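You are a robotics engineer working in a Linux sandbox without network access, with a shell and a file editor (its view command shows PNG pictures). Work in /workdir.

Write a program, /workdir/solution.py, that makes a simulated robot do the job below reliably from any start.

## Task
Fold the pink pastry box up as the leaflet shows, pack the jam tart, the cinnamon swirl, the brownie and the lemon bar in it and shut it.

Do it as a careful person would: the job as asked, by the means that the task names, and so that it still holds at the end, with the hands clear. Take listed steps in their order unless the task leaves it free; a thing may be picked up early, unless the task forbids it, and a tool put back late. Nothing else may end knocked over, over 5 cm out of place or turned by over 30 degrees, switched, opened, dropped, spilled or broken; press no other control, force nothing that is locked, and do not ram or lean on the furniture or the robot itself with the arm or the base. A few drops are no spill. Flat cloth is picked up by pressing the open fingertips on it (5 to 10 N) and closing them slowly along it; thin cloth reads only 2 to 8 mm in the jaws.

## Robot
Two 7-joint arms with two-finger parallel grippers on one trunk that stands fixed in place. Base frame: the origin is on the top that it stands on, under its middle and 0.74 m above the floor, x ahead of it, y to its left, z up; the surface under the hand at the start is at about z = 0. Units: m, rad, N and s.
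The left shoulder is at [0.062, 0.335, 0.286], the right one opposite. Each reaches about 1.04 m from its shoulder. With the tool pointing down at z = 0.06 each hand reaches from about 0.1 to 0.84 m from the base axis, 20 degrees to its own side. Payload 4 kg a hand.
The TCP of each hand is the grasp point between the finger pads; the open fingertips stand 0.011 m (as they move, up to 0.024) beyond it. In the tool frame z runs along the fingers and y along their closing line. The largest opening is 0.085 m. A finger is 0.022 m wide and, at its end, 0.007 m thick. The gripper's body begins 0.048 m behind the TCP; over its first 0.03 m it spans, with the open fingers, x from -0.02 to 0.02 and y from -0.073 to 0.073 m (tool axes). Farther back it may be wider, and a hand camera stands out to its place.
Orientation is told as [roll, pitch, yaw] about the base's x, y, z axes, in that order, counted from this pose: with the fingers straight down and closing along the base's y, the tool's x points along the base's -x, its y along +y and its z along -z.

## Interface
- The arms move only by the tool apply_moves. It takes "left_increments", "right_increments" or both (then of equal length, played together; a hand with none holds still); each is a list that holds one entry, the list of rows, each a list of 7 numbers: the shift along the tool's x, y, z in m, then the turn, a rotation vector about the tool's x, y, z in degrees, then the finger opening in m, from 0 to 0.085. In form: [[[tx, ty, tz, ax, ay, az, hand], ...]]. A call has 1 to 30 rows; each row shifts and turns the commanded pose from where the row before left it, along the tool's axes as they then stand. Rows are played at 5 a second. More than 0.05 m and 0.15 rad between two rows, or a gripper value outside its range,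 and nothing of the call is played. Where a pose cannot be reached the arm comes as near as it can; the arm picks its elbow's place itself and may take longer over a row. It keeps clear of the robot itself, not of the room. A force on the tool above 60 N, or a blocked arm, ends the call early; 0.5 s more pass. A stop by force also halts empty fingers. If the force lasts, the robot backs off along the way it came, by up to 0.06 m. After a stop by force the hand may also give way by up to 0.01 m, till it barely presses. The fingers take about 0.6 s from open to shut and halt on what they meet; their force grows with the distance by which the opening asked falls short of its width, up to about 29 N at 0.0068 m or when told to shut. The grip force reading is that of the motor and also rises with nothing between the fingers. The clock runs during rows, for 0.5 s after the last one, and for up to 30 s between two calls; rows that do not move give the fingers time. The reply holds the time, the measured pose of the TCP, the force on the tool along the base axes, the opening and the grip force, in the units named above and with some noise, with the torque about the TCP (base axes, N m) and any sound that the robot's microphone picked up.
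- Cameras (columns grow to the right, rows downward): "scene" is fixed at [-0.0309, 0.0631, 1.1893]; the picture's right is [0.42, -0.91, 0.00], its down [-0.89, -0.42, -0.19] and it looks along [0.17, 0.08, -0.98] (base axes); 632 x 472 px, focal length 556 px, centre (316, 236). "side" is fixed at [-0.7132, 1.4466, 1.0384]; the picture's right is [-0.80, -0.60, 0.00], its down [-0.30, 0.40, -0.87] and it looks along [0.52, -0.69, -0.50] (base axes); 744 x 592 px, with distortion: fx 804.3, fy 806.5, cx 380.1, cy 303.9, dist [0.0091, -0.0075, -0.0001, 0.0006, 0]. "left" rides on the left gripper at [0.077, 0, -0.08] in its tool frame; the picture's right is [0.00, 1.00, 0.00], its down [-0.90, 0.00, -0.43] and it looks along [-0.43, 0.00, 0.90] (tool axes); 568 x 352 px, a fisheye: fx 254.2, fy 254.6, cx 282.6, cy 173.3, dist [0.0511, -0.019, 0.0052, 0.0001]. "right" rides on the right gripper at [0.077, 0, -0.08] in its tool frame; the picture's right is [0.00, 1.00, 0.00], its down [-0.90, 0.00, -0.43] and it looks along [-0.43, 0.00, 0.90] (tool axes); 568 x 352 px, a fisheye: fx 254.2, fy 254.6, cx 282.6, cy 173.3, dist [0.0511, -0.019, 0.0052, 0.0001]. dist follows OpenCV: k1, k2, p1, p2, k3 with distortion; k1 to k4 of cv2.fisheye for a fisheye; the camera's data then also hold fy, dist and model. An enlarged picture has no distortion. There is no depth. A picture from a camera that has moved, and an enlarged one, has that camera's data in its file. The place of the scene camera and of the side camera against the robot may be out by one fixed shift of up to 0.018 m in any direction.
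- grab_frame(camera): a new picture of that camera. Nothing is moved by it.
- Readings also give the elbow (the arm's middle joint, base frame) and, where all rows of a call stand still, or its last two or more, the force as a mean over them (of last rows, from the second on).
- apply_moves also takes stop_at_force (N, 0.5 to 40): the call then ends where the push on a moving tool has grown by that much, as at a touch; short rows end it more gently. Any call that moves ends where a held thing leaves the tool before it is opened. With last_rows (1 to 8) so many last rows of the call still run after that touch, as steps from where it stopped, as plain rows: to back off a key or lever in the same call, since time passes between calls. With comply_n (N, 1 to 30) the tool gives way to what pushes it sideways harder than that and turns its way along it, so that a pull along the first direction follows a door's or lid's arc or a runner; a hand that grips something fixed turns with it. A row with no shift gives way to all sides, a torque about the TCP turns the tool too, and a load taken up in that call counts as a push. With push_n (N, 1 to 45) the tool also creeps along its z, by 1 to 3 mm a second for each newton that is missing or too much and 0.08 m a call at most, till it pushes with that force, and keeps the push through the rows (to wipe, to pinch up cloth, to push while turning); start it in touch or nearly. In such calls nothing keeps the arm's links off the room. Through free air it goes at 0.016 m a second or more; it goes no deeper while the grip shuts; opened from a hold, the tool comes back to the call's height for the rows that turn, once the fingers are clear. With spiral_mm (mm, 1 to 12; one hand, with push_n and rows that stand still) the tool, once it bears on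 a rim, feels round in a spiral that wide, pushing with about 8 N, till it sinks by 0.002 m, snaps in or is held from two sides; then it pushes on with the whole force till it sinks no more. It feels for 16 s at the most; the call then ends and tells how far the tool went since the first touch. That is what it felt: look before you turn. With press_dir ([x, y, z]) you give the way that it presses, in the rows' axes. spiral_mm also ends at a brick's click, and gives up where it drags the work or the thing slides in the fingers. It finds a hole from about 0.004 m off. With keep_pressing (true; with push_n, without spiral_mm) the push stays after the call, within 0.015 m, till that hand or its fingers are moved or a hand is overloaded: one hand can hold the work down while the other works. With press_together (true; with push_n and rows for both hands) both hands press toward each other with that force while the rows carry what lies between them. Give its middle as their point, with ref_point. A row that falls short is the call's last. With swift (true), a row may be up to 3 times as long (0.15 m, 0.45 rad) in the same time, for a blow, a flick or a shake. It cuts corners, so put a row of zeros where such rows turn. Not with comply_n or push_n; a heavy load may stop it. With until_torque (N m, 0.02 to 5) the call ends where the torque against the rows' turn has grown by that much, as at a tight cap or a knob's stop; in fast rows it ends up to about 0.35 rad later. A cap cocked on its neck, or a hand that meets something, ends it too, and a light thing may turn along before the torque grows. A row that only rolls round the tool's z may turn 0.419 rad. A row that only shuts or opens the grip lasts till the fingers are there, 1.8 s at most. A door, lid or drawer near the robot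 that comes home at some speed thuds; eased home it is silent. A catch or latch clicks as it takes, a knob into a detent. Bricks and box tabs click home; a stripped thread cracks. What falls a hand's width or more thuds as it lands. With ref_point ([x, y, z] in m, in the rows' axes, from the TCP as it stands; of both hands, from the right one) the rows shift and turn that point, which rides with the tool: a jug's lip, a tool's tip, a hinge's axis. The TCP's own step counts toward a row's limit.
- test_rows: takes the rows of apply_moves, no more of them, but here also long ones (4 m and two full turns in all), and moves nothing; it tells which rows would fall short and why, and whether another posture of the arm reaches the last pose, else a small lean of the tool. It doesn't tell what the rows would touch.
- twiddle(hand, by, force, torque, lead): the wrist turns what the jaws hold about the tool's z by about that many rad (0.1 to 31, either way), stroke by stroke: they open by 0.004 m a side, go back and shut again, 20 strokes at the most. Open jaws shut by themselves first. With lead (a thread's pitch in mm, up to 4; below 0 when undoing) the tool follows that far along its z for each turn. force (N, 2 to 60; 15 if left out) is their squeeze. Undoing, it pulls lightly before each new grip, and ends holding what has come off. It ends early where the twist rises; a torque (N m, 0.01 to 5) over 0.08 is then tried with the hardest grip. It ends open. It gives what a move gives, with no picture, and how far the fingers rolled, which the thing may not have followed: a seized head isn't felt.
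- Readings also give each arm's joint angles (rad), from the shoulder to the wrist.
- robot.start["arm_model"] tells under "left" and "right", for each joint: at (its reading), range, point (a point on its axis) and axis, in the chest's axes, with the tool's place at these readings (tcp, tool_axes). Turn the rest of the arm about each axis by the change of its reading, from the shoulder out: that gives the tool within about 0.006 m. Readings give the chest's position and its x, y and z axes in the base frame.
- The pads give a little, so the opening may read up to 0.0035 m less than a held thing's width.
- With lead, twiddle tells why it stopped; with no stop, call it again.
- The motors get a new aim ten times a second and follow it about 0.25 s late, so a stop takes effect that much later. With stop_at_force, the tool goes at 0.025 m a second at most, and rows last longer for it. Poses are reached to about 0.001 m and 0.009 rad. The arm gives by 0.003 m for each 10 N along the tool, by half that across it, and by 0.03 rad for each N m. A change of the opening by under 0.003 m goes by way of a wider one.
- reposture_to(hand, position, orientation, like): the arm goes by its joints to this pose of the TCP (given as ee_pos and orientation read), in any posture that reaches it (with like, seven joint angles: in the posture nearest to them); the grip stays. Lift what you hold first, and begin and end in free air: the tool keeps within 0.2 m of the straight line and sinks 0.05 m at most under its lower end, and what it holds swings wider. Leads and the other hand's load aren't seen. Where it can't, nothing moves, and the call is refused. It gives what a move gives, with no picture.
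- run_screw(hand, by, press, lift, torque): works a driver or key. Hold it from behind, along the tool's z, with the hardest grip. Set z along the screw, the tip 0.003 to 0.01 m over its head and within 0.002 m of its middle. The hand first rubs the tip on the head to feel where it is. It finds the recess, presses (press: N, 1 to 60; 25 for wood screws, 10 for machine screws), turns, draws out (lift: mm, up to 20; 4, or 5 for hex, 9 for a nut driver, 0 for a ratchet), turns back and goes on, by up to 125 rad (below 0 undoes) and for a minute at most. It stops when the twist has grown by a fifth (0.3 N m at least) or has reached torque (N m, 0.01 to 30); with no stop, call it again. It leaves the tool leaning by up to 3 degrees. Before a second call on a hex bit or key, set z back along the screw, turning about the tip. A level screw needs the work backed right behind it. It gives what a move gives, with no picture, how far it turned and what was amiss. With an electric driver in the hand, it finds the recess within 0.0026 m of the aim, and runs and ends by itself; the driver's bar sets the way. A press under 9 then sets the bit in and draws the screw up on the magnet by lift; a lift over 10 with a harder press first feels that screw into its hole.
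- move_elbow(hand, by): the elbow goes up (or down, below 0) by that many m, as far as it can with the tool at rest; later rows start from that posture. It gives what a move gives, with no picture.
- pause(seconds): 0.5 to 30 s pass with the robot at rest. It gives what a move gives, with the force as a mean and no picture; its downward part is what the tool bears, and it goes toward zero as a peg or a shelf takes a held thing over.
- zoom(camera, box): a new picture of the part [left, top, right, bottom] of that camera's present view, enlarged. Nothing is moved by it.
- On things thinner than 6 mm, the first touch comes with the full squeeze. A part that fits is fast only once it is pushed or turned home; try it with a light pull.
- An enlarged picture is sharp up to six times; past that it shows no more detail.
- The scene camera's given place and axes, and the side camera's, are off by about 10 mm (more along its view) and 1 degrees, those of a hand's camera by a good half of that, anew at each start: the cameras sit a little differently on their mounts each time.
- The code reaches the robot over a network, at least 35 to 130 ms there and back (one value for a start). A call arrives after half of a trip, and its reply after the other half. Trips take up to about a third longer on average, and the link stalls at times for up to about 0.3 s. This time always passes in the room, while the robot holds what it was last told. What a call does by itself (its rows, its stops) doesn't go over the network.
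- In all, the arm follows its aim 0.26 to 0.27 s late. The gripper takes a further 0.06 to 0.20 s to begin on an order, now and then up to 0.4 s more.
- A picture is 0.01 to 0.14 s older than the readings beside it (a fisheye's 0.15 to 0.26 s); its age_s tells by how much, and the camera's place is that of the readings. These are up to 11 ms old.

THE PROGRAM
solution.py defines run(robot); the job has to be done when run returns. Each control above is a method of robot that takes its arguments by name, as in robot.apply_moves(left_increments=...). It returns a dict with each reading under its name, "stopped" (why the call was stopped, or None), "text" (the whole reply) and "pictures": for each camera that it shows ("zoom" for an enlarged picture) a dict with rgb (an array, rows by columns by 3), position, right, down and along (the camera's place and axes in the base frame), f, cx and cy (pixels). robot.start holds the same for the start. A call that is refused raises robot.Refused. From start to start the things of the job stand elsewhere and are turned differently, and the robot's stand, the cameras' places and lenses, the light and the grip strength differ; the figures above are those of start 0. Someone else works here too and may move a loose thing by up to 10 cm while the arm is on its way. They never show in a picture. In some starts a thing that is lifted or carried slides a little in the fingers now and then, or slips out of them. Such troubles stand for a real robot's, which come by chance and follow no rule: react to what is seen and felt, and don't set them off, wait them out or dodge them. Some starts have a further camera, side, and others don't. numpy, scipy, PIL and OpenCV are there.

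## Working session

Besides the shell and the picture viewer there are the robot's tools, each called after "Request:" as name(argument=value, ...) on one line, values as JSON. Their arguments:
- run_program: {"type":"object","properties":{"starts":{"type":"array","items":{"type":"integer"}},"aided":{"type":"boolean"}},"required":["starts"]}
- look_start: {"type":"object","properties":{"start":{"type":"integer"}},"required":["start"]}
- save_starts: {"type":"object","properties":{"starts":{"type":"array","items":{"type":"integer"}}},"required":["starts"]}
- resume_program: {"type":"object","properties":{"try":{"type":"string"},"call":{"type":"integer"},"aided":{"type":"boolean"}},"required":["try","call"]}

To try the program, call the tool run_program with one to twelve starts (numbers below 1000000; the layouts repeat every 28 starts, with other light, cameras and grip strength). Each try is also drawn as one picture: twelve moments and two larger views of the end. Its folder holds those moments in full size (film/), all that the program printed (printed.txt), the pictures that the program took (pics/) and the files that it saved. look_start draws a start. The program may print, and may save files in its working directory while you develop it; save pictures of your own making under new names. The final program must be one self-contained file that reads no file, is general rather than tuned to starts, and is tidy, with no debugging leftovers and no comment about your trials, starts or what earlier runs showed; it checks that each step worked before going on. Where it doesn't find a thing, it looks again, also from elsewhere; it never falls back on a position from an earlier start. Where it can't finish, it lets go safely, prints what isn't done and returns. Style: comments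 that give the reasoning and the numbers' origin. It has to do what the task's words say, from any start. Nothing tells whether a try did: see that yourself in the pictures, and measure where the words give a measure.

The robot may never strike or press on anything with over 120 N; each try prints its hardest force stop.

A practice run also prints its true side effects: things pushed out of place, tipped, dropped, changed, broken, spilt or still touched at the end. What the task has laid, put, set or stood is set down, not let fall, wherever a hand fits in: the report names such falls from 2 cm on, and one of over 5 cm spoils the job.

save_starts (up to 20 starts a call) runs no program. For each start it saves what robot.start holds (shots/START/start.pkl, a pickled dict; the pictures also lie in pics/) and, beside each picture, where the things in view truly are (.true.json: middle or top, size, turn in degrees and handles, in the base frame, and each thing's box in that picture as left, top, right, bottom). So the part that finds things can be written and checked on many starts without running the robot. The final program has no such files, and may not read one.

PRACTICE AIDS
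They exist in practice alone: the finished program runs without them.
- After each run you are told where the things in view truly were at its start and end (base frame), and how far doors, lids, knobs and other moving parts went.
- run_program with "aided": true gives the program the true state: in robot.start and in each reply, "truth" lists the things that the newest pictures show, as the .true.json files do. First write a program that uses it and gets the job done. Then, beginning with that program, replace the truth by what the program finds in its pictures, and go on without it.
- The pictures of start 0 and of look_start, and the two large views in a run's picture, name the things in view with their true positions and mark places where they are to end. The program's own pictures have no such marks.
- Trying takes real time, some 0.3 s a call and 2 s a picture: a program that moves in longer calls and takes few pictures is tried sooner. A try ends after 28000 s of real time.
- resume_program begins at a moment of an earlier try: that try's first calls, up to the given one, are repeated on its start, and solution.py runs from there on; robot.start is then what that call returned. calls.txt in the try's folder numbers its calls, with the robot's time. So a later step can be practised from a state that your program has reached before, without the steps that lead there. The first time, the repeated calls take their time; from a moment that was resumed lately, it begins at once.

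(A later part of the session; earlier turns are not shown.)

View /tmp/v.png

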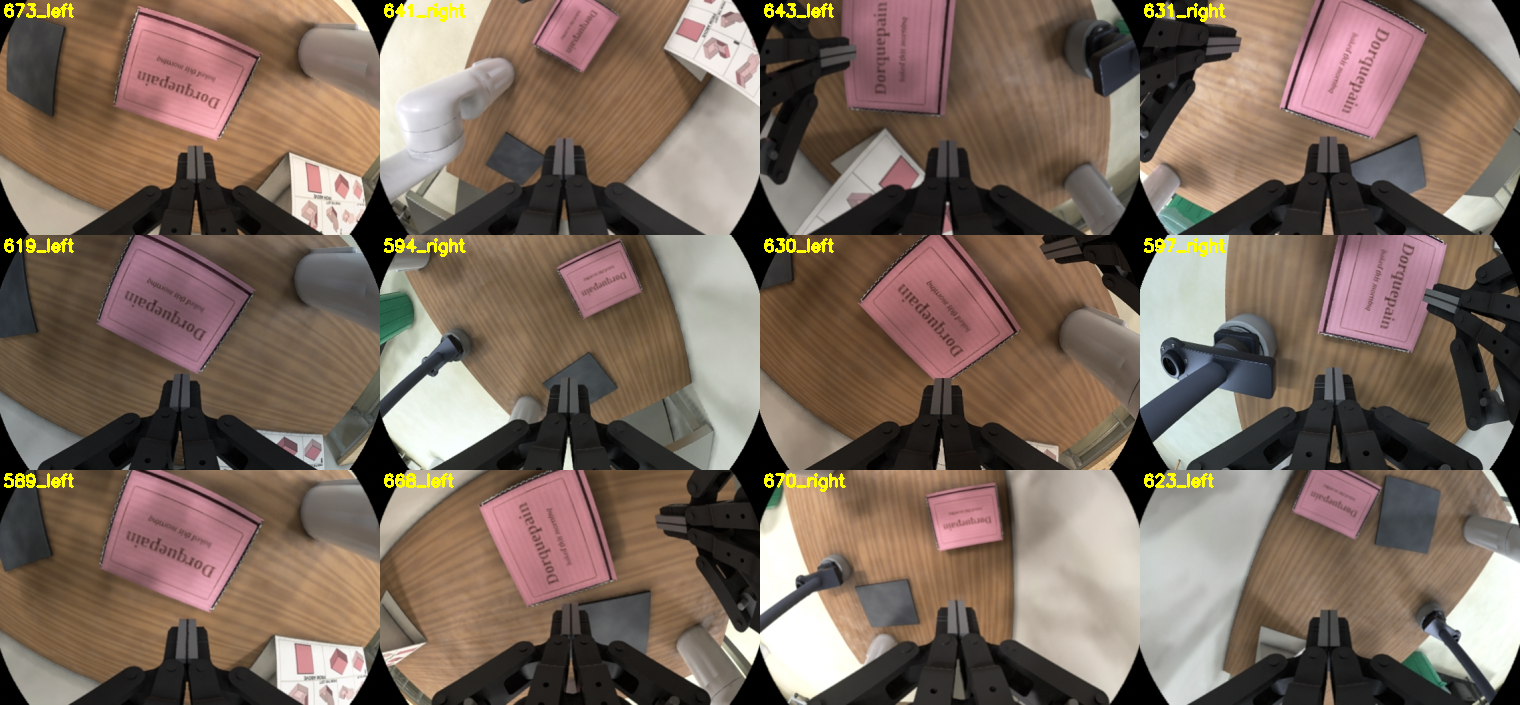

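Request:
run_program(starts=[348,349,350,351,352,353,354,355,356,357,358,359])

```text
start 348: the program ran to its end; ended at 1161 s after 518 calls; force stops 0; side effects: none; picture: runs/078_start348/film.png
truly, at the start (base frame, m): pink pastry box middle [0.195, 0.081, 0.001], turned 40.0 degrees; jam tart middle [0.278, -0.342, 0.017], turned 50.0 degrees; pink pastry box inside top [0.194, 0.082, 0.002], turned 40.0 degrees; cinnamon swirl middle [0.33, -0.275, 0.017], turned 90.0 degrees; brownie middle [0.208, -0.279, 0.017], turned 58.0 degrees; lemon bar middle [0.26, -0.215, 0.017], turned -30.0 degrees; pink pastry box inner wall middle [0.293, -0.036, 0.001], turned to -0.0 degrees (shut 90.0, open 0.0); pink pastry box wall top middle [0.274, -0.013, 0.001], turned to -0.0 degrees (shut 90.0, open 0.0); pink pastry box right front ear middle [0.338, 0.078, 0.001], turned to -0.0 degrees (shut 90.0, open 0.0); pink pastry box front wall middle [0.256, 0.009, 0.001], turned to -0.0 degrees (shut 90.0, open 0.0); pink pastry box right side middle [0.278, 0.151, 0.001], turned to -0.0 degrees (shut 90.0, open 0.0); pink pastry box left front ear middle [0.173, -0.06, 0.001], turned to -0.0 degrees (shut 90.0, open 0.0); pink pastry box left side middle [0.112, 0.012, 0.001], turned to -0.0 degrees (shut 90.0, open 0.0); serving slate middle [0.269, -0.279, 0.004], turned 50.0 degrees; pink pastry box right back ear middle [0.218, 0.222, 0.001], turned to 0.0 degrees (shut 90.0, open 0.0); pink pastry box back wall middle [0.135, 0.154, 0.001], turned to -0.0 degrees (shut 90.0, open 0.0)
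truly, at the end (base frame, m): pink pastry box middle [0.507, -0.041, 0.001], turned 180.0 degrees; jam tart middle [0.47, -0.071, 0.011], turned 86.0 degrees; cinnamon swirl middle [0.526, -0.077, 0.011], turned 164.0 degrees; brownie middle [0.542, -0.026, 0.011], turned -18.0 degrees; lemon bar middle [0.477, -0.024, 0.011], turned -24.0 degrees; pink pastry box wall top middle [0.507, 0.024, 0.055], turned to 88.0 degrees (shut 90.0, open 0.0); pink pastry box lid flap middle [0.507, 0.018, 0.031], turned to 87.3 degrees (shut 90.0, open 0.0); pink pastry box front wall middle [0.507, 0.026, 0.028], turned to 89.5 degrees (shut 90.0, open 0.0); pink pastry box inner wall middle [0.507, 0.021, 0.029], turned to 91.2 degrees (shut 90.0, open 0.0); pink pastry box left front ear middle [0.559, 0.024, 0.028], turned to 89.6 degrees (shut 90.0, open 0.0); pink pastry box right front ear middle [0.455, 0.024, 0.028], turned to 89.6 degrees (shut 90.0, open 0.0); pink pastry box lid middle [0.507, -0.046, 0.055], turned to 92.6 degrees (shut 90.0, open 0.0); pink pastry box left lid wing middle [0.584, -0.044, 0.034], turned to 90.1 degrees (shut 90.0, open 0.0); pink pastry box right lid wing middle [0.429, -0.043, 0.034], turned to 91.1 degrees (shut 90.0, open 0.0); pink pastry box left side middle [0.588, -0.041, 0.028], turned to 89.6 degrees (shut 90.0, open 0.0); pink pastry box right side middle [0.425, -0.041, 0.028], turned to 89.7 degrees (shut 90.0, open 0.0)
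truly, parts that move: pink pastry box inner wall turns from 90 (shut) to 0 (open) degrees: -0 at the start, -0 to 104 on the way, 91.2 at the end; pink pastry box wall top turns from 90 (shut) to 0 (open) degrees: -0 at the start, -0 to 99.5 on the way, 88 at the end; pink pastry box right front ear turns from 90 (shut) to 0 (open) degrees: -0 at the start, -21 to 141.2 on the way, 89.6 at the end; pink pastry box front wall turns from 90 (shut) to 0 (open) degrees: -0 at the start, -0 to 91 on the way, 89.5 at the end; pink pastry box right side turns from 90 (shut) to 0 (open) degrees: -0 at the start, -0 to 146.7 on the way, 89.7 at the end; pink pastry box left front ear turns from 90 (shut) to 0 (open) degrees: -0 at the start, -13.6 to 145.5 on the way, 89.6 at the end; pink pastry box left side turns from 90 (shut) to 0 (open) degrees: -0 at the start, -0 to 144.4 on the way, 89.6 at the end; pink pastry box right back ear turns from 90 (shut) to 0 (open) degrees: 0 at the start, -20.9 to 149.5 on the way, 89.5 at the end
The box is folded, packed and shut.

start 349: the program ran to its end; ended at 1229 s after 569 calls; force stops 1, the hardest at 60 N; side effects: none; picture: runs/078_start349/film.png
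truly, at the start (base frame, m): pink pastry box middle [0.289, 0.04, 0.001], turned -66.0 degrees; jam tart middle [0.324, -0.26, 0.017], turned 139.0 degrees; pink pastry box inside top [0.29, 0.041, 0.002], turned -66.0 degrees; cinnamon swirl middle [0.258, -0.208, 0.017], turned 179.0 degrees; brownie middle [0.261, -0.33, 0.017], turned 147.0 degrees; lemon bar middle [0.197, -0.277, 0.017], turned 59.0 degrees; pink pastry box right back ear middle [0.418, -0.02, 0.001], turned to 0.0 degrees (shut 90.0, open 0.0); pink pastry box right side middle [0.333, -0.059, 0.001], turned to -0.0 degrees (shut 90.0, open 0.0); pink pastry box back wall middle [0.375, 0.078, 0.001], turned to -0.0 degrees (shut 90.0, open 0.0); pink pastry box right lid wing middle [0.5, 0.027, 0.001], turned to 0.0 degrees (shut 90.0, open 0.0); pink pastry box right front ear middle [0.247, -0.097, 0.001], turned to -0.0 degrees (shut 90.0, open 0.0); pink pastry box lid middle [0.458, 0.115, 0.001], turned to 0.0 degrees (shut 90.0, open 0.0); pink pastry box front wall middle [0.203, 0.002, 0.001], turned to -0.0 degrees (shut 90.0, open 0.0); pink pastry box wall top middle [0.176, -0.01, 0.001], turned to -0.0 degrees (shut 90.0, open 0.0); pink pastry box left back ear middle [0.33, 0.176, 0.001], turned to 0.0 degrees (shut 90.0, open 0.0); pink pastry box left side middle [0.245, 0.139, 0.001], turned to -0.0 degrees (shut 90.0, open 0.0)
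truly, at the end (base frame, m): pink pastry box middle [0.197, 0.122, 0.001], turned -96.0 degrees; jam tart middle [0.224, 0.08, 0.011], turned -99.0 degrees; pink pastry box inside top [0.198, 0.121, 0.002], turned -96.0 degrees; cinnamon swirl middle [0.232, 0.138, 0.011], turned 179.0 degrees; brownie middle [0.186, 0.159, 0.011], turned -115.0 degrees; lemon bar middle [0.176, 0.098, 0.011], turned -121.0 degrees; pink pastry box wall top middle [0.132, 0.129, 0.055], turned to 91.1 degrees (shut 90.0, open 0.0); pink pastry box lid middle [0.203, 0.121, 0.054], turned to 93.3 degrees (shut 90.0, open 0.0); pink pastry box front wall middle [0.13, 0.129, 0.028], turned to 89.5 degrees (shut 90.0, open 0.0); pink pastry box lid flap middle [0.139, 0.128, 0.03], turned to 86.6 degrees (shut 90.0, open 0.0); pink pastry box inner wall middle [0.135, 0.129, 0.028], turned to 88.1 degrees (shut 90.0, open 0.0); pink pastry box right front ear middle [0.127, 0.077, 0.028], turned to 89.6 degrees (shut 90.0, open 0.0); pink pastry box left front ear middle [0.138, 0.181, 0.028], turned to 89.6 degrees (shut 90.0, open 0.0); pink pastry box left lid wing middle [0.208, 0.198, 0.033], turned to 92.2 degrees (shut 90.0, open 0.0); pink pastry box left back ear middle [0.268, 0.166, 0.028], turned to 89.5 degrees (shut 90.0, open 0.0); pink pastry box back wall middle [0.265, 0.114, 0.028], turned to 87.8 degrees (shut 90.0, open 0.0)
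truly, parts that move: pink pastry box right back ear turns from 90 (shut) to 0 (open) degrees: 0 at the start, -14.7 to 154.4 on the way, 89.5 at the end; pink pastry box right side turns from 90 (shut) to 0 (open) degrees: -0 at the start, -0 to 145 on the way, 89.9 at the end; pink pastry box back wall turns from 90 (shut) to 0 (open) degrees: -0 at the start, -0.1 to 90.5 on the way, 87.8 at the end; pink pastry box right lid wing turns from 90 (shut) to 0 (open) degrees: 0 at the start, 0 to 155.4 on the way, 91.6 at the end; pink pastry box right front ear turns from 90 (shut) to 0 (open) degrees: -0 at the start, -14.7 to 143.1 on the way, 89.6 at the end; pink pastry box lid turns from 90 (shut) to 0 (open) degrees: 0 at the start, -0.6 to 93.3 on the way, 93.3 at the end; pink pastry box front wall turns from 90 (shut) to 0 (open) degrees: -0 at the start, -0.1 to 90.5 on the way, 89.5 at the end; pink pastry box wall top turns from 90 (shut) to 0 (open) degrees: -0 at the start, -0 to 100.3 on the way, 91.1 at the end
While trying to raise the back wall: the right hand met something.
The box is folded, packed and shut.

start 350: the program ran to its end; ended at 1226 s after 563 calls; force stops 0; side effects: none; picture: runs/078_start350/film.png
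truly, at the start (base frame, m): pink pastry box middle [0.289, 0.087, 0.001], turned -66.0 degrees; jam tart middle [0.233, -0.218, 0.017], turned 79.0 degrees; pink pastry box inside top [0.29, 0.087, 0.002], turned -66.0 degrees; cinnamon swirl middle [0.245, -0.135, 0.017], turned 119.0 degrees; brownie middle [0.141, -0.199, 0.017], turned 87.0 degrees; lemon bar middle [0.155, -0.117, 0.017], turned -1.0 degrees; pink pastry box right lid wing middle [0.501, 0.074, 0.001], turned to 0.0 degrees (shut 90.0, open 0.0); pink pastry box right back ear middle [0.418, 0.026, 0.001], turned to 0.0 degrees (shut 90.0, open 0.0); pink pastry box lid middle [0.457, 0.162, 0.001], turned to 0.0 degrees (shut 90.0, open 0.0); pink pastry box lid flap middle [0.536, 0.197, 0.001], turned to 0.0 degrees (shut 90.0, open 0.0); pink pastry box back wall middle [0.375, 0.125, 0.001], turned to -0.0 degrees (shut 90.0, open 0.0); pink pastry box right side middle [0.333, -0.012, 0.001], turned to -0.0 degrees (shut 90.0, open 0.0); pink pastry box left lid wing middle [0.421, 0.253, 0.001], turned to 0.0 degrees (shut 90.0, open 0.0); pink pastry box right front ear middle [0.247, -0.05, 0.001], turned to -0.0 degrees (shut 90.0, open 0.0); pink pastry box left back ear middle [0.33, 0.223, 0.001], turned to 0.0 degrees (shut 90.0, open 0.0); serving slate middle [0.194, -0.168, 0.004], turned 79.0 degrees
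truly, at the end (base frame, m): pink pastry box middle [0.431, -0.076, 0.001], turned -16.0 degrees; jam tart middle [0.479, -0.056, 0.011], turned -78.0 degrees; pink pastry box inside top [0.431, -0.075, 0.002], turned -16.0 degrees; cinnamon swirl middle [0.421, -0.043, 0.011], turned -161.0 degrees; brownie middle [0.393, -0.08, 0.011], turned 145.0 degrees; lemon bar middle [0.454, -0.103, 0.011], turned 140.0 degrees; pink pastry box wall top middle [0.413, -0.139, 0.055], turned to 91.4 degrees (shut 90.0, open 0.0); pink pastry box lid flap middle [0.415, -0.133, 0.031], turned to 87.2 degrees (shut 90.0, open 0.0); pink pastry box front wall middle [0.412, -0.141, 0.028], turned to 89.5 degrees (shut 90.0, open 0.0); pink pastry box inner wall middle [0.414, -0.136, 0.028], turned to 87.9 degrees (shut 90.0, open 0.0); pink pastry box left front ear middle [0.363, -0.125, 0.028], turned to 89.6 degrees (shut 90.0, open 0.0); pink pastry box right front ear middle [0.463, -0.153, 0.028], turned to 89.6 degrees (shut 90.0, open 0.0); pink pastry box lid middle [0.432, -0.071, 0.054], turned to 92.7 degrees (shut 90.0, open 0.0); pink pastry box left lid wing middle [0.357, -0.053, 0.034], turned to 91.5 degrees (shut 90.0, open 0.0); pink pastry box right lid wing middle [0.506, -0.095, 0.034], turned to 90.5 degrees (shut 90.0, open 0.0); pink pastry box left side middle [0.352, -0.055, 0.028], turned to 89.8 degrees (shut 90.0, open 0.0)
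truly, parts that move: pink pastry box right lid wing turns from 90 (shut) to 0 (open) degrees: 0 at the start, 0 to 153.1 on the way, 90.5 at the end; pink pastry box right back ear turns from 90 (shut) to 0 (open) degrees: 0 at the start, -9.6 to 150.6 on the way, 89.5 at the end; pink pastry box lid turns from 90 (shut) to 0 (open) degrees: 0 at the start, -0.8 to 92.7 on the way, 92.7 at the end; pink pastry box lid flap turns from 90 (shut) to 0 (open) degrees: 0 at the start, -1.9 to 116 on the way, 87.2 at the end; pink pastry box back wall turns from 90 (shut) to 0 (open) degrees: -0 at the start, -0.4 to 90.5 on the way, 87.8 at the end; pink pastry box right side turns from 90 (shut) to 0 (open) degrees: -0 at the start, -0 to 142.5 on the way, 89.7 at the end; pink pastry box left lid wing turns from 90 (shut) to 0 (open) degrees: 0 at the start, 0 to 155.2 on the way, 91.5 at the end; pink pastry box right front ear turns from 90 (shut) to 0 (open) degrees: -0 at the start, -9.7 to 145.1 on the way, 89.6 at the end
The box is folded, packed and shut.

start 351: the program ran to its end; ended at 1237 s after 562 calls; force stops 0; side effects: none; picture: runs/078_start351/film.png
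truly, at the start (base frame, m): pink pastry box middle [0.195, 0.016, 0.001], turned -108.0 degrees; jam tart middle [0.317, -0.301, 0.017], turned 68.0 degrees; pink pastry box inside top [0.196, 0.016, 0.002], turned -108.0 degrees; cinnamon swirl middle [0.346, -0.222, 0.019], turned 108.0 degrees; brownie middle [0.231, -0.264, 0.018], turned 76.0 degrees; lemon bar middle [0.261, -0.186, 0.018], turned -12.0 degrees; pink pastry box lid flap middle [0.453, -0.066, 0.001], turned to 0.0 degrees (shut 90.0, open 0.0); pink pastry box left lid wing middle [0.404, 0.053, 0.001], turned to 0.0 degrees (shut 90.0, open 0.0); pink pastry box lid middle [0.371, -0.04, 0.001], turned to 0.0 degrees (shut 90.0, open 0.0); pink pastry box right lid wing middle [0.345, -0.134, 0.001], turned to 0.0 degrees (shut 90.0, open 0.0); pink pastry box left back ear middle [0.317, 0.091, 0.001], turned to 0.0 degrees (shut 90.0, open 0.0); pink pastry box back wall middle [0.285, -0.012, 0.001], turned to 0.0 degrees (shut 90.0, open 0.0); pink pastry box right back ear middle [0.252, -0.115, 0.001], turned to -0.0 degrees (shut 90.0, open 0.0); serving slate middle [0.289, -0.244, 0.005], turned 68.0 degrees
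truly, at the end (base frame, m): pink pastry box middle [0.223, 0.055, 0.001], turned -117.0 degrees; jam tart middle [0.234, 0.009, 0.011], turned -172.0 degrees; pink pastry box inside top [0.225, 0.054, 0.002], turned -117.0 degrees; cinnamon swirl middle [0.26, 0.056, 0.011], turned -94.0 degrees; brownie middle [0.224, 0.091, 0.011], turned 45.0 degrees; lemon bar middle [0.196, 0.038, 0.011], turned 39.0 degrees; pink pastry box wall top middle [0.165, 0.084, 0.055], turned to 89.6 degrees (shut 90.0, open 0.0); pink pastry box front wall middle [0.163, 0.085, 0.028], turned to 89.5 degrees (shut 90.0, open 0.0); pink pastry box inner wall middle [0.168, 0.083, 0.028], turned to 89.7 degrees (shut 90.0, open 0.0); pink pastry box lid flap middle [0.171, 0.081, 0.029], turned to 86.5 degrees (shut 90.0, open 0.0); pink pastry box lid middle [0.228, 0.052, 0.054], turned to 93.4 degrees (shut 90.0, open 0.0); pink pastry box right front ear middle [0.142, 0.038, 0.028], turned to 89.6 degrees (shut 90.0, open 0.0); pink pastry box left front ear middle [0.189, 0.13, 0.028], turned to 89.6 degrees (shut 90.0, open 0.0); pink pastry box left lid wing middle [0.261, 0.123, 0.033], turned to 90.7 degrees (shut 90.0, open 0.0); pink pastry box left side middle [0.26, 0.127, 0.028], turned to 89.5 degrees (shut 90.0, open 0.0); pink pastry box right lid wing middle [0.191, -0.015, 0.033], turned to 91.8 degrees (shut 90.0, open 0.0)
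truly, parts that move: pink pastry box lid flap turns from 90 (shut) to 0 (open) degrees: 0 at the start, -1.6 to 118.9 on the way, 86.5 at the end; pink pastry box left lid wing turns from 90 (shut) to 0 (open) degrees: 0 at the start, 0 to 153.8 on the way, 90.7 at the end; pink pastry box lid turns from 90 (shut) to 0 (open) degrees: 0 at the start, -0.6 to 93.4 on the way, 93.4 at the end; pink pastry box right lid wing turns from 90 (shut) to 0 (open) degrees: 0 at the start, -0.4 to 154.9 on the way, 91.8 at the end; pink pastry box left back ear turns from 90 (shut) to 0 (open) degrees: 0 at the start, -21.5 to 150.7 on the way, 89.5 at the end; pink pastry box back wall turns from 90 (shut) to 0 (open) degrees: 0 at the start, -0.2 to 90.5 on the way, 87.8 at the end; pink pastry box right back ear turns from 90 (shut) to 0 (open) degrees: -0 at the start, -10.3 to 153.6 on the way, 89.5 at the end; pink pastry box left side turns from 90 (shut) to 0 (open) degrees: 0 at the start, 0 to 146.9 on the way, 89.5 at the end
The box is folded, packed and shut.

start 352: the program ran to its end; ended at 1288 s after 591 calls; force stops 0; side effects: none; picture: runs/078_start352/film.png
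truly, at the start (base frame, m): pink pastry box middle [0.19, -0.099, 0.001], turned -123.0 degrees; jam tart middle [0.226, -0.501, 0.017], turned -123.0 degrees; pink pastry box inside top [0.191, -0.1, 0.002], turned -123.0 degrees; cinnamon swirl middle [0.184, -0.574, 0.017], turned -83.0 degrees; brownie middle [0.304, -0.553, 0.017], turned -115.0 degrees; lemon bar middle [0.261, -0.624, 0.017], turned 157.0 degrees; pink pastry box left back ear middle [0.327, -0.061, 0.001], turned to 0.0 degrees (shut 90.0, open 0.0); pastry box leaflet middle [0.484, 0.184, 0.133], turned -83.0 degrees; pink pastry box left lid wing middle [0.401, -0.121, 0.001], turned to 0.0 degrees (shut 90.0, open 0.0); pink pastry box left side middle [0.249, -0.009, 0.001], turned to -0.0 degrees (shut 90.0, open 0.0); pink pastry box back wall middle [0.269, -0.151, 0.001], turned to -0.0 degrees (shut 90.0, open 0.0); pink pastry box lid middle [0.344, -0.201, 0.001], turned to 0.0 degrees (shut 90.0, open 0.0); pink pastry box left front ear middle [0.171, 0.042, 0.001], turned to -0.0 degrees (shut 90.0, open 0.0); serving slate middle [0.244, -0.562, 0.004], turned -123.0 degrees; pink pastry box lid flap middle [0.416, -0.249, 0.001], turned to 0.0 degrees (shut 90.0, open 0.0); pink pastry box front wall middle [0.111, -0.048, 0.001], turned to -0.0 degrees (shut 90.0, open 0.0)
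truly, at the end (base frame, m): pink pastry box middle [0.195, -0.15, 0.001], turned -93.0 degrees; pink pastry box inside top [0.196, -0.15, 0.002], turned -93.0 degrees; cinnamon swirl middle [0.23, -0.132, 0.011], turned 160.0 degrees; lemon bar middle [0.174, -0.173, 0.011], turned -117.0 degrees; pink pastry box lid middle [0.201, -0.15, 0.054], turned to 93.4 degrees (shut 90.0, open 0.0); pink pastry box wall top middle [0.13, -0.147, 0.055], turned to 89.7 degrees (shut 90.0, open 0.0); pink pastry box back wall middle [0.263, -0.154, 0.028], turned to 87.8 degrees (shut 90.0, open 0.0); pink pastry box left back ear middle [0.263, -0.101, 0.028], turned to 89.5 degrees (shut 90.0, open 0.0); pink pastry box left lid wing middle [0.202, -0.073, 0.033], turned to 90.6 degrees (shut 90.0, open 0.0); pink pastry box right back ear middle [0.257, -0.206, 0.028], turned to 89.5 degrees (shut 90.0, open 0.0); pink pastry box right lid wing middle [0.194, -0.227, 0.033], turned to 91.3 degrees (shut 90.0, open 0.0); pink pastry box left side middle [0.2, -0.069, 0.028], turned to 89.6 degrees (shut 90.0, open 0.0); pink pastry box lid flap middle [0.137, -0.147, 0.029], turned to 86.5 degrees (shut 90.0, open 0.0); pink pastry box right side middle [0.191, -0.231, 0.028], turned to 89.8 degrees (shut 90.0, open 0.0); pink pastry box inner wall middle [0.133, -0.147, 0.028], turned to 89.6 degrees (shut 90.0, open 0.0); pink pastry box front wall middle [0.128, -0.146, 0.028], turned to 89.5 degrees (shut 90.0, open 0.0)
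truly, parts that move: pink pastry box left back ear turns from 90 (shut) to 0 (open) degrees: 0 at the start, -6.9 to 150 on the way, 89.5 at the end; pink pastry box left lid wing turns from 90 (shut) to 0 (open) degrees: 0 at the start, 0 to 153 on the way, 90.6 at the end; pink pastry box left side turns from 90 (shut) to 0 (open) degrees: -0 at the start, -0 to 141.2 on the way, 89.6 at the end; pink pastry box back wall turns from 90 (shut) to 0 (open) degrees: -0 at the start, -0.6 to 90.5 on the way, 87.8 at the end; pink pastry box lid turns from 90 (shut) to 0 (open) degrees: 0 at the start, -0.7 to 93.6 on the way, 93.4 at the end; pink pastry box left front ear turns from 90 (shut) to 0 (open) degrees: -0 at the start, -7 to 140.7 on the way, 89.6 at the end; pink pastry box lid flap turns from 90 (shut) to 0 (open) degrees: 0 at the start, -1.6 to 117.4 on the way, 86.5 at the end; pink pastry box front wall turns from 90 (shut) to 0 (open) degrees: -0 at the start, -0 to 91.7 on the way, 89.5 at the end
While trying to pack the pastries: the lemon bar is not between the fingers.
The box is folded, packed and shut.

start 353: the program ran to its end; ended at 1214 s after 556 calls; force stops 0; side effects: none; picture: runs/078_start353/film.png
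truly, at the start (base frame, m): pink pastry box middle [0.14, 0.027, 0.001], turned -99.0 degrees; jam tart middle [0.331, -0.201, 0.017], turned -135.0 degrees; pink pastry box inside top [0.141, 0.027, 0.002], turned -99.0 degrees; cinnamon swirl middle [0.274, -0.262, 0.017], turned -95.0 degrees; brownie middle [0.395, -0.269, 0.017], turned -127.0 degrees; lemon bar middle [0.337, -0.329, 0.017], turned 145.0 degrees; pink pastry box lid flap middle [0.407, -0.016, 0.001], turned to 0.0 degrees (shut 90.0, open 0.0); pink pastry box right lid wing middle [0.31, -0.1, 0.001], turned to 0.0 degrees (shut 90.0, open 0.0); pink pastry box lid middle [0.322, -0.003, 0.001], turned to 0.0 degrees (shut 90.0, open 0.0); serving slate middle [0.334, -0.264, 0.004], turned -135.0 degrees; pink pastry box left lid wing middle [0.341, 0.094, 0.001], turned to 0.0 degrees (shut 90.0, open 0.0); pink pastry box right back ear middle [0.215, -0.094, 0.001], turned to 0.0 degrees (shut 90.0, open 0.0); pink pastry box back wall middle [0.233, 0.012, 0.001], turned to -0.0 degrees (shut 90.0, open 0.0); pink pastry box left back ear middle [0.249, 0.119, 0.001], turned to 0.0 degrees (shut 90.0, open 0.0); pink pastry box right side middle [0.122, -0.079, 0.001], turned to -0.0 degrees (shut 90.0, open 0.0)
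truly, at the end (base frame, m): pink pastry box middle [0.167, 0.116, 0.001], turned -103.0 degrees; pink pastry box inside top [0.168, 0.116, 0.002], turned -103.0 degrees; cinnamon swirl middle [0.203, 0.127, 0.011], turned 77.0 degrees; brownie middle [0.159, 0.154, 0.011], turned -120.0 degrees; pink pastry box wall top middle [0.103, 0.13, 0.055], turned to 91.9 degrees (shut 90.0, open 0.0); pink pastry box lid middle [0.172, 0.115, 0.054], turned to 93.2 degrees (shut 90.0, open 0.0); pink pastry box right lid wing middle [0.153, 0.041, 0.033], turned to 91.7 degrees (shut 90.0, open 0.0); pink pastry box right side middle [0.149, 0.037, 0.028], turned to 89.9 degrees (shut 90.0, open 0.0); pink pastry box lid flap middle [0.109, 0.129, 0.03], turned to 86.7 degrees (shut 90.0, open 0.0); pink pastry box inner wall middle [0.106, 0.13, 0.028], turned to 87.3 degrees (shut 90.0, open 0.0); pink pastry box front wall middle [0.101, 0.131, 0.028], turned to 89.5 degrees (shut 90.0, open 0.0); pink pastry box right back ear middle [0.219, 0.051, 0.028], turned to 89.6 degrees (shut 90.0, open 0.0); pink pastry box back wall middle [0.233, 0.101, 0.028], turned to 87.8 degrees (shut 90.0, open 0.0); pink pastry box left front ear middle [0.115, 0.181, 0.028], turned to 89.6 degrees (shut 90.0, open 0.0); pink pastry box left lid wing middle [0.186, 0.191, 0.033], turned to 90.6 degrees (shut 90.0, open 0.0); pink pastry box left side middle [0.184, 0.195, 0.028], turned to 89.5 degrees (shut 90.0, open 0.0)
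truly, parts that move: pink pastry box lid flap turns from 90 (shut) to 0 (open) degrees: 0 at the start, -2.5 to 119.5 on the way, 86.7 at the end; pink pastry box right lid wing turns from 90 (shut) to 0 (open) degrees: 0 at the start, 0 to 155.3 on the way, 91.7 at the end; pink pastry box lid turns from 90 (shut) to 0 (open) degrees: 0 at the start, -0.6 to 93.2 on the way, 93.2 at the end; pink pastry box left lid wing turns from 90 (shut) to 0 (open) degrees: 0 at the start, 0 to 153.8 on the way, 90.6 at the end; pink pastry box right back ear turns from 90 (shut) to 0 (open) degrees: 0 at the start, -14.9 to 155.6 on the way, 89.6 at the end; pink pastry box back wall turns from 90 (shut) to 0 (open) degrees: -0 at the start, -0.3 to 90.5 on the way, 87.8 at the end; pink pastry box left back ear turns from 90 (shut) to 0 (open) degrees: 0 at the start, -14.6 to 153 on the way, 89.5 at the end; pink pastry box right side turns from 90 (shut) to 0 (open) degrees: -0 at the start, -0 to 145.1 on the way, 89.9 at the end
The box is folded, packed and shut.

start 354: the program ran to its end; ended at 1172 s after 533 calls; force stops 0; side effects: none; picture: runs/078_start354/film.png
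truly, at the start (base frame, m): pink pastry box middle [0.267, 0.128, 0.001], turned -64.0 degrees; jam tart middle [0.178, -0.095, 0.017], turned -167.0 degrees; pink pastry box inside top [0.268, 0.128, 0.002], turned -64.0 degrees; cinnamon swirl middle [0.097, -0.118, 0.017], turned -127.0 degrees; brownie middle [0.197, -0.187, 0.017], turned -159.0 degrees; lemon bar middle [0.117, -0.207, 0.017], turned 113.0 degrees; pink pastry box right side middle [0.315, 0.031, 0.001], turned to -0.0 degrees (shut 90.0, open 0.0); pink pastry box right back ear middle [0.399, 0.072, 0.001], turned to 0.0 degrees (shut 90.0, open 0.0); pink pastry box right front ear middle [0.23, -0.01, 0.001], turned to -0.0 degrees (shut 90.0, open 0.0); pink pastry box right lid wing middle [0.479, 0.122, 0.001], turned to 0.0 degrees (shut 90.0, open 0.0); pink pastry box back wall middle [0.352, 0.169, 0.001], turned to -0.0 degrees (shut 90.0, open 0.0); pink pastry box front wall middle [0.183, 0.086, 0.001], turned to -0.0 degrees (shut 90.0, open 0.0); pink pastry box lid middle [0.433, 0.209, 0.001], turned to 0.0 degrees (shut 90.0, open 0.0); pink pastry box wall top middle [0.156, 0.073, 0.001], turned to -0.0 degrees (shut 90.0, open 0.0); pink pastry box inner wall middle [0.13, 0.061, 0.001], turned to -0.0 degrees (shut 90.0, open 0.0); serving slate middle [0.148, -0.151, 0.004], turned -167.0 degrees
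truly, at the end (base frame, m): pink pastry box middle [0.193, 0.102, 0.001], turned -102.0 degrees; jam tart middle [0.216, 0.057, 0.011], turned -51.0 degrees; pink pastry box inside top [0.194, 0.102, 0.002], turned -102.0 degrees; brownie middle [0.188, 0.137, 0.011], turned 60.0 degrees; lemon bar middle [0.171, 0.08, 0.011], turned 52.0 degrees; pink pastry box wall top middle [0.129, 0.115, 0.055], turned to 91.7 degrees (shut 90.0, open 0.0); pink pastry box front wall middle [0.127, 0.116, 0.028], turned to 89.5 degrees (shut 90.0, open 0.0); pink pastry box inner wall middle [0.132, 0.115, 0.028], turned to 87.5 degrees (shut 90.0, open 0.0); pink pastry box lid middle [0.199, 0.101, 0.053], turned to 94.2 degrees (shut 90.0, open 0.0); pink pastry box lid flap middle [0.136, 0.114, 0.028], turned to 85.7 degrees (shut 90.0, open 0.0); pink pastry box left lid wing middle [0.211, 0.177, 0.032], turned to 91.3 degrees (shut 90.0, open 0.0); pink pastry box left back ear middle [0.267, 0.14, 0.028], turned to 89.5 degrees (shut 90.0, open 0.0); pink pastry box left side middle [0.209, 0.182, 0.028], turned to 89.8 degrees (shut 90.0, open 0.0); pink pastry box back wall middle [0.26, 0.088, 0.028], turned to 87.9 degrees (shut 90.0, open 0.0); pink pastry box right lid wing middle [0.18, 0.026, 0.032], turned to 90.2 degrees (shut 90.0, open 0.0); pink pastry box right back ear middle [0.246, 0.038, 0.028], turned to 89.5 degrees (shut 90.0, open 0.0)
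truly, parts that move: pink pastry box right side turns from 90 (shut) to 0 (open) degrees: -0 at the start, -0 to 144.6 on the way, 89.6 at the end; pink pastry box right back ear turns from 90 (shut) to 0 (open) degrees: 0 at the start, -13.9 to 153.6 on the way, 89.5 at the end; pink pastry box right front ear turns from 90 (shut) to 0 (open) degrees: -0 at the start, -13.9 to 146.7 on the way, 89.6 at the end; pink pastry box right lid wing turns from 90 (shut) to 0 (open) degrees: 0 at the start, 0 to 153.3 on the way, 90.2 at the end; pink pastry box back wall turns from 90 (shut) to 0 (open) degrees: -0 at the start, -0.5 to 90.5 on the way, 87.9 at the end; pink pastry box front wall turns from 90 (shut) to 0 (open) degrees: -0 at the start, -0.2 to 90.7 on the way, 89.5 at the end; pink pastry box lid turns from 90 (shut) to 0 (open) degrees: 0 at the start, -0.6 to 94.3 on the way, 94.2 at the end; pink pastry box wall top turns from 90 (shut) to 0 (open) degrees: -0 at the start, -0 to 102.2 on the way, 91.7 at the end
The box is folded, packed and shut.

start 355: the program ran to its end; ended at 1274 s after 559 calls; force stops 0; side effects: none; picture: runs/078_start355/film.png
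truly, at the start (base frame, m): pink pastry box middle [0.284, 0.004, 0.001], turned -78.0 degrees; jam tart middle [0.28, -0.214, 0.017], turned -75.0 degrees; pink pastry box inside top [0.285, 0.004, 0.002], turned -78.0 degrees; cinnamon swirl middle [0.305, -0.294, 0.017], turned -35.0 degrees; brownie middle [0.371, -0.192, 0.017], turned -67.0 degrees; lemon bar middle [0.394, -0.272, 0.017], turned -155.0 degrees; pink pastry box lid flap middle [0.549, 0.06, 0.001], turned to 0.0 degrees (shut 90.0, open 0.0); pink pastry box right lid wing middle [0.488, -0.053, 0.001], turned to 0.0 degrees (shut 90.0, open 0.0); pink pastry box lid middle [0.464, 0.042, 0.001], turned to 0.0 degrees (shut 90.0, open 0.0); pink pastry box right back ear middle [0.397, -0.082, 0.001], turned to 0.0 degrees (shut 90.0, open 0.0); pink pastry box left lid wing middle [0.447, 0.139, 0.001], turned to 0.0 degrees (shut 90.0, open 0.0); pink pastry box back wall middle [0.376, 0.024, 0.001], turned to -0.0 degrees (shut 90.0, open 0.0); pink pastry box left back ear middle [0.353, 0.129, 0.001], turned to 0.0 degrees (shut 90.0, open 0.0); pink pastry box right side middle [0.306, -0.102, 0.001], turned to -0.0 degrees (shut 90.0, open 0.0); pink pastry box left side middle [0.261, 0.11, 0.001], turned to -0.0 degrees (shut 90.0, open 0.0); serving slate middle [0.337, -0.242, 0.004], turned -75.0 degrees
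truly, at the end (base frame, m): pink pastry box middle [0.537, -0.04, 0.001], turned -180.0 degrees; jam tart middle [0.501, -0.066, 0.011], turned 143.0 degrees; pink pastry box inside top [0.537, -0.041, 0.002], turned -180.0 degrees; cinnamon swirl middle [0.555, -0.069, 0.011], turned -58.0 degrees; brownie middle [0.572, -0.024, 0.011], turned -18.0 degrees; lemon bar middle [0.511, -0.023, 0.011], turned -23.0 degrees; pink pastry box wall top middle [0.537, 0.025, 0.055], turned to 88.2 degrees (shut 90.0, open 0.0); pink pastry box front wall middle [0.536, 0.028, 0.028], turned to 89.5 degrees (shut 90.0, open 0.0); pink pastry box inner wall middle [0.537, 0.022, 0.029], turned to 91.0 degrees (shut 90.0, open 0.0); pink pastry box lid middle [0.537, -0.045, 0.055], turned to 92.5 degrees (shut 90.0, open 0.0); pink pastry box left front ear middle [0.588, 0.026, 0.028], turned to 89.6 degrees (shut 90.0, open 0.0); pink pastry box right front ear middle [0.485, 0.025, 0.028], turned to 89.6 degrees (shut 90.0, open 0.0); pink pastry box right lid wing middle [0.46, -0.043, 0.034], turned to 91.8 degrees (shut 90.0, open 0.0); pink pastry box right side middle [0.456, -0.04, 0.028], turned to 89.7 degrees (shut 90.0, open 0.0); pink pastry box right back ear middle [0.485, -0.105, 0.028], turned to 89.5 degrees (shut 90.0, open 0.0); pink pastry box left lid wing middle [0.614, -0.042, 0.034], turned to 90.9 degrees (shut 90.0, open 0.0)
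truly, parts that move: pink pastry box lid flap turns from 90 (shut) to 0 (open) degrees: 0 at the start, -1.4 to 119.8 on the way, 87.4 at the end; pink pastry box right lid wing turns from 90 (shut) to 0 (open) degrees: 0 at the start, 0 to 155.9 on the way, 91.8 at the end; pink pastry box lid turns from 90 (shut) to 0 (open) degrees: 0 at the start, -0.7 to 92.8 on the way, 92.5 at the end; pink pastry box right back ear turns from 90 (shut) to 0 (open) degrees: 0 at the start, -16.6 to 150.6 on the way, 89.5 at the end; pink pastry box left lid wing turns from 90 (shut) to 0 (open) degrees: 0 at the start, 0 to 154.1 on the way, 90.9 at the end; pink pastry box back wall turns from 90 (shut) to 0 (open) degrees: -0 at the start, -0.5 to 90.5 on the way, 87.8 at the end; pink pastry box left back ear turns from 90 (shut) to 0 (open) degrees: 0 at the start, -14.5 to 149.3 on the way, 89.5 at the end; pink pastry box right side turns from 90 (shut) to 0 (open) degrees: -0 at the start, -0 to 145.2 on the way, 89.7 at the end
The box is folded, packed and shut.

start 356: the program ran to its end; ended at 1150 s after 537 calls; force stops 0; side effects: none; picture: runs/078_start356/film.png
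truly, at the start (base frame, m): pink pastry box middle [0.266, 0.205, 0.001], turned -134.0 degrees; jam tart middle [0.248, -0.104, 0.017], turned 140.0 degrees; pink pastry box inside top [0.267, 0.204, 0.002], turned -134.0 degrees; cinnamon swirl middle [0.181, -0.054, 0.017], turned -180.0 degrees; brownie middle [0.187, -0.175, 0.017], turned 148.0 degrees; lemon bar middle [0.122, -0.124, 0.017], turned 60.0 degrees; pink pastry box left lid wing middle [0.47, 0.145, 0.001], turned to 0.0 degrees (shut 90.0, open 0.0); pink pastry box lid middle [0.4, 0.077, 0.001], turned to 0.0 degrees (shut 90.0, open 0.0); pink pastry box left back ear middle [0.409, 0.218, 0.001], turned to 0.0 degrees (shut 90.0, open 0.0); pink pastry box back wall middle [0.334, 0.14, 0.001], turned to -0.0 degrees (shut 90.0, open 0.0); pink pastry box lid flap middle [0.462, 0.017, 0.001], turned to 0.0 degrees (shut 90.0, open 0.0); pink pastry box right lid wing middle [0.334, 0.004, 0.001], turned to 0.0 degrees (shut 90.0, open 0.0); pink pastry box left side middle [0.341, 0.283, 0.001], turned to -0.0 degrees (shut 90.0, open 0.0); pink pastry box right back ear middle [0.259, 0.062, 0.001], turned to 0.0 degrees (shut 90.0, open 0.0); pink pastry box right side middle [0.192, 0.127, 0.001], turned to -0.0 degrees (shut 90.0, open 0.0); pink pastry box left front ear middle [0.273, 0.348, 0.001], turned to -0.0 degrees (shut 90.0, open 0.0)
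truly, at the end (base frame, m): pink pastry box middle [0.403, 0.085, 0.001], turned -165.0 degrees; jam tart middle [0.374, 0.043, 0.011], turned -167.0 degrees; pink pastry box inside top [0.403, 0.083, 0.002], turned -165.0 degrees; cinnamon swirl middle [0.43, 0.057, 0.011], turned -68.0 degrees; brownie middle [0.43, 0.107, 0.011], turned 177.0 degrees; lemon bar middle [0.371, 0.093, 0.011], turned 172.0 degrees; pink pastry box wall top middle [0.386, 0.148, 0.055], turned to 91.6 degrees (shut 90.0, open 0.0); pink pastry box front wall middle [0.385, 0.15, 0.028], turned to 89.5 degrees (shut 90.0, open 0.0); pink pastry box lid flap middle [0.388, 0.141, 0.031], turned to 87.0 degrees (shut 90.0, open 0.0); pink pastry box inner wall middle [0.387, 0.145, 0.028], turned to 87.6 degrees (shut 90.0, open 0.0); pink pastry box left front ear middle [0.436, 0.161, 0.028], turned to 89.6 degrees (shut 90.0, open 0.0); pink pastry box right front ear middle [0.336, 0.134, 0.028], turned to 89.6 degrees (shut 90.0, open 0.0); pink pastry box lid middle [0.404, 0.079, 0.054], turned to 92.9 degrees (shut 90.0, open 0.0); pink pastry box right lid wing middle [0.328, 0.062, 0.034], turned to 89.4 degrees (shut 90.0, open 0.0); pink pastry box right side middle [0.324, 0.064, 0.028], turned to 90.0 degrees (shut 90.0, open 0.0); pink pastry box left lid wing middle [0.478, 0.102, 0.034], turned to 91.2 degrees (shut 90.0, open 0.0)
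truly, parts that move: pink pastry box left lid wing turns from 90 (shut) to 0 (open) degrees: 0 at the start, 0 to 154.1 on the way, 91.2 at the end; pink pastry box lid turns from 90 (shut) to 0 (open) degrees: 0 at the start, -0.7 to 92.9 on the way, 92.9 at the end; pink pastry box left back ear turns from 90 (shut) to 0 (open) degrees: 0 at the start, -14.6 to 154.1 on the way, 89.5 at the end; pink pastry box back wall turns from 90 (shut) to 0 (open) degrees: -0 at the start, -0.1 to 90.5 on the way, 87.8 at the end; pink pastry box lid flap turns from 90 (shut) to 0 (open) degrees: 0 at the start, -1.9 to 110.8 on the way, 87 at the end; pink pastry box right lid wing turns from 90 (shut) to 0 (open) degrees: 0 at the start, 0 to 151.5 on the way, 89.4 at the end; pink pastry box left side turns from 90 (shut) to 0 (open) degrees: -0 at the start, -0 to 145 on the way, 89.8 at the end; pink pastry box right back ear turns from 90 (shut) to 0 (open) degrees: 0 at the start, -18.4 to 150.9 on the way, 89.5 at the end
The box is folded, packed and shut.

start 357: the program ran to its end; ended at 1400 s after 629 calls; force stops 0; side effects: none; picture: runs/078_start357/film.png
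truly, at the start (base frame, m): pink pastry box middle [0.393, -0.261, 0.001], turned 87.0 degrees; jam tart middle [0.191, -0.505, 0.017], turned -149.0 degrees; pink pastry box inside top [0.392, -0.261, 0.002], turned 87.0 degrees; cinnamon swirl middle [0.12, -0.551, 0.017], turned -109.0 degrees; brownie middle [0.237, -0.587, 0.017], turned -141.0 degrees; lemon bar middle [0.166, -0.631, 0.017], turned 131.0 degrees; pink pastry box right front ear middle [0.493, -0.159, 0.001], turned to -0.0 degrees (shut 90.0, open 0.0); pastry box leaflet middle [0.425, 0.236, 0.133], turned -73.0 degrees; serving slate middle [0.179, -0.568, 0.004], turned -149.0 degrees; pink pastry box right side middle [0.4, -0.153, 0.001], turned to -0.0 degrees (shut 90.0, open 0.0); pink pastry box wall top middle [0.517, -0.268, 0.001], turned to -0.0 degrees (shut 90.0, open 0.0); pink pastry box inner wall middle [0.545, -0.27, 0.001], turned to -0.0 degrees (shut 90.0, open 0.0); pink pastry box front wall middle [0.487, -0.266, 0.001], turned to -0.0 degrees (shut 90.0, open 0.0); pink pastry box right back ear middle [0.306, -0.148, 0.001], turned to 0.0 degrees (shut 90.0, open 0.0)
truly, at the end (base frame, m): pink pastry box middle [0.196, -0.124, 0.001], turned -83.0 degrees; jam tart middle [0.228, -0.157, 0.011], turned 45.0 degrees; pink pastry box inside top [0.197, -0.124, 0.002], turned -83.0 degrees; cinnamon swirl middle [0.231, -0.1, 0.011], turned 164.0 degrees; brownie middle [0.179, -0.086, 0.011], turned 78.0 degrees; lemon bar middle [0.183, -0.153, 0.011], turned -108.0 degrees; pink pastry box wall top middle [0.131, -0.131, 0.055], turned to 87.5 degrees (shut 90.0, open 0.0); pink pastry box front wall middle [0.129, -0.132, 0.028], turned to 89.5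 degrees (shut 90.0, open 0.0); pink pastry box lid middle [0.201, -0.123, 0.053], turned to 93.5 degrees (shut 90.0, open 0.0); pink pastry box inner wall middle [0.134, -0.131, 0.029], turned to 91.8 degrees (shut 90.0, open 0.0); pink pastry box lid flap middle [0.137, -0.131, 0.029], turned to 86.4 degrees (shut 90.0, open 0.0); pink pastry box left front ear middle [0.125, -0.08, 0.028], turned to 89.6 degrees (shut 90.0, open 0.0); pink pastry box right front ear middle [0.137, -0.183, 0.028], turned to 89.6 degrees (shut 90.0, open 0.0); pink pastry box right lid wing middle [0.207, -0.2, 0.033], turned to 92.6 degrees (shut 90.0, open 0.0); pink pastry box right back ear middle [0.266, -0.169, 0.028], turned to 89.5 degrees (shut 90.0, open 0.0); pink pastry box back wall middle [0.263, -0.116, 0.028], turned to 87.8 degrees (shut 90.0, open 0.0)
truly, parts that move: pink pastry box right front ear turns from 90 (shut) to 0 (open) degrees: -0 at the start, -11.8 to 143.1 on the way, 89.6 at the end; pink pastry box right side turns from 90 (shut) to 0 (open) degrees: -0 at the start, -0 to 143.5 on the way, 89.8 at the end; pink pastry box wall top turns from 90 (shut) to 0 (open) degrees: -0 at the start, -0 to 102.5 on the way, 87.5 at the end; pink pastry box inner wall turns from 90 (shut) to 0 (open) degrees: -0 at the start, -0 to 107 on the way, 91.8 at the end; pink pastry box front wall turns from 90 (shut) to 0 (open) degrees: -0 at the start, -0 to 92.3 on the way, 89.5 at the end; pink pastry box right back ear turns from 90 (shut) to 0 (open) degrees: 0 at the start, -11.7 to 152.7 on the way, 89.5 at the end; pink pastry box left back ear turns from 90 (shut) to 0 (open) degrees: 0 at the start, -19.5 to 153.5 on the way, 89.5 at the end; pink pastry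 box back wall turns from 90 (shut) to 0 (open) degrees: -0 at the start, -0.5 to 90.5 on the way, 87.8 at the end
While trying to lock the inner wall: the right hand met something.
While trying to pack the pastries: the lemon bar is not between the fingers.
The box is folded, packed and shut.

start 358: the program ran to its end; ended at 1257 s after 573 calls; force stops 0; side effects: none; picture: runs/078_start358/film.png
truly, at the start (base frame, m): pink pastry box middle [0.167, 0.165, 0.001], turned -108.0 degrees; jam tart middle [0.301, -0.153, 0.017], turned 142.0 degrees; pink pastry box inside top [0.169, 0.165, 0.002], turned -108.0 degrees; cinnamon swirl middle [0.232, -0.105, 0.017], turned -178.0 degrees; brownie middle [0.243, -0.227, 0.017], turned 150.0 degrees; lemon bar middle [0.176, -0.178, 0.017], turned 62.0 degrees; pink pastry box lid flap middle [0.426, 0.084, 0.001], turned to 0.0 degrees (shut 90.0, open 0.0); pink pastry box left lid wing middle [0.376, 0.202, 0.001], turned to 0.0 degrees (shut 90.0, open 0.0); pink pastry box lid middle [0.344, 0.11, 0.001], turned to 0.0 degrees (shut 90.0, open 0.0); pink pastry box right lid wing middle [0.317, 0.015, 0.001], turned to 0.0 degrees (shut 90.0, open 0.0); pink pastry box back wall middle [0.257, 0.137, 0.001], turned to -0.0 degrees (shut 90.0, open 0.0); pink pastry box left back ear middle [0.289, 0.24, 0.001], turned to 0.0 degrees (shut 90.0, open 0.0); pink pastry box right back ear middle [0.224, 0.034, 0.001], turned to 0.0 degrees (shut 90.0, open 0.0)
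truly, at the end (base frame, m): pink pastry box middle [0.188, 0.113, 0.001], turned -97.0 degrees; jam tart middle [0.213, 0.071, 0.011], turned -98.0 degrees; pink pastry box inside top [0.189, 0.113, 0.002], turned -97.0 degrees; cinnamon swirl middle [0.22, 0.127, 0.011], turned 1.0 degrees; brownie middle [0.177, 0.148, 0.011], turned -115.0 degrees; lemon bar middle [0.169, 0.088, 0.011], turned 59.0 degrees; pink pastry box wall top middle [0.123, 0.121, 0.055], turned to 88.2 degrees (shut 90.0, open 0.0); pink pastry box front wall middle [0.121, 0.122, 0.028], turned to 89.5 degrees (shut 90.0, open 0.0); pink pastry box lid middle [0.194, 0.112, 0.054], turned to 93.0 degrees (shut 90.0, open 0.0); pink pastry box lid flap middle [0.13, 0.121, 0.03], turned to 86.9 degrees (shut 90.0, open 0.0); pink pastry box inner wall middle [0.126, 0.121, 0.029], turned to 91.0 degrees (shut 90.0, open 0.0); pink pastry box left front ear middle [0.13, 0.173, 0.028], turned to 89.6 degrees (shut 90.0, open 0.0); pink pastry box right front ear middle [0.117, 0.071, 0.027], turned to 89.6 degrees (shut 90.0, open 0.0); pink pastry box left lid wing middle [0.2, 0.189, 0.033], turned to 90.1 degrees (shut 90.0, open 0.0); pink pastry box left back ear middle [0.259, 0.157, 0.028], turned to 89.5 degrees (shut 90.0, open 0.0); pink pastry box back wall middle [0.256, 0.104, 0.028], turned to 87.8 degrees (shut 90.0, open 0.0)
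truly, parts that move: pink pastry box lid flap turns from 90 (shut) to 0 (open) degrees: 0 at the start, -2.2 to 116.9 on the way, 86.9 at the end; pink pastry box left lid wing turns from 90 (shut) to 0 (open) degrees: 0 at the start, 0 to 153.3 on the way, 90.1 at the end; pink pastry box lid turns from 90 (shut) to 0 (open) degrees: 0 at the start, -0.7 to 93.2 on the way, 93 at the end; pink pastry box right lid wing turns from 90 (shut) to 0 (open) degrees: 0 at the start, 0 to 154.7 on the way, 91.8 at the end; pink pastry box back wall turns from 90 (shut) to 0 (open) degrees: -0 at the start, -0.5 to 90.5 on the way, 87.8 at the end; pink pastry box left back ear turns from 90 (shut) to 0 (open) degrees: 0 at the start, -14.7 to 151.2 on the way, 89.5 at the end; pink pastry box right back ear turns from 90 (shut) to 0 (open) degrees: 0 at the start, -13 to 156.8 on the way, 89.7 at the end; pink pastry box right side turns from 90 (shut) to 0 (open) degrees: -0 at the start, -0 to 144.2 on the way, 91.4 at the end
The box is folded, packed and shut.

start 359: the program ran to its end; ended at 1294 s after 584 calls; force stops 0; side effects: none; picture: runs/078_start359/film.png
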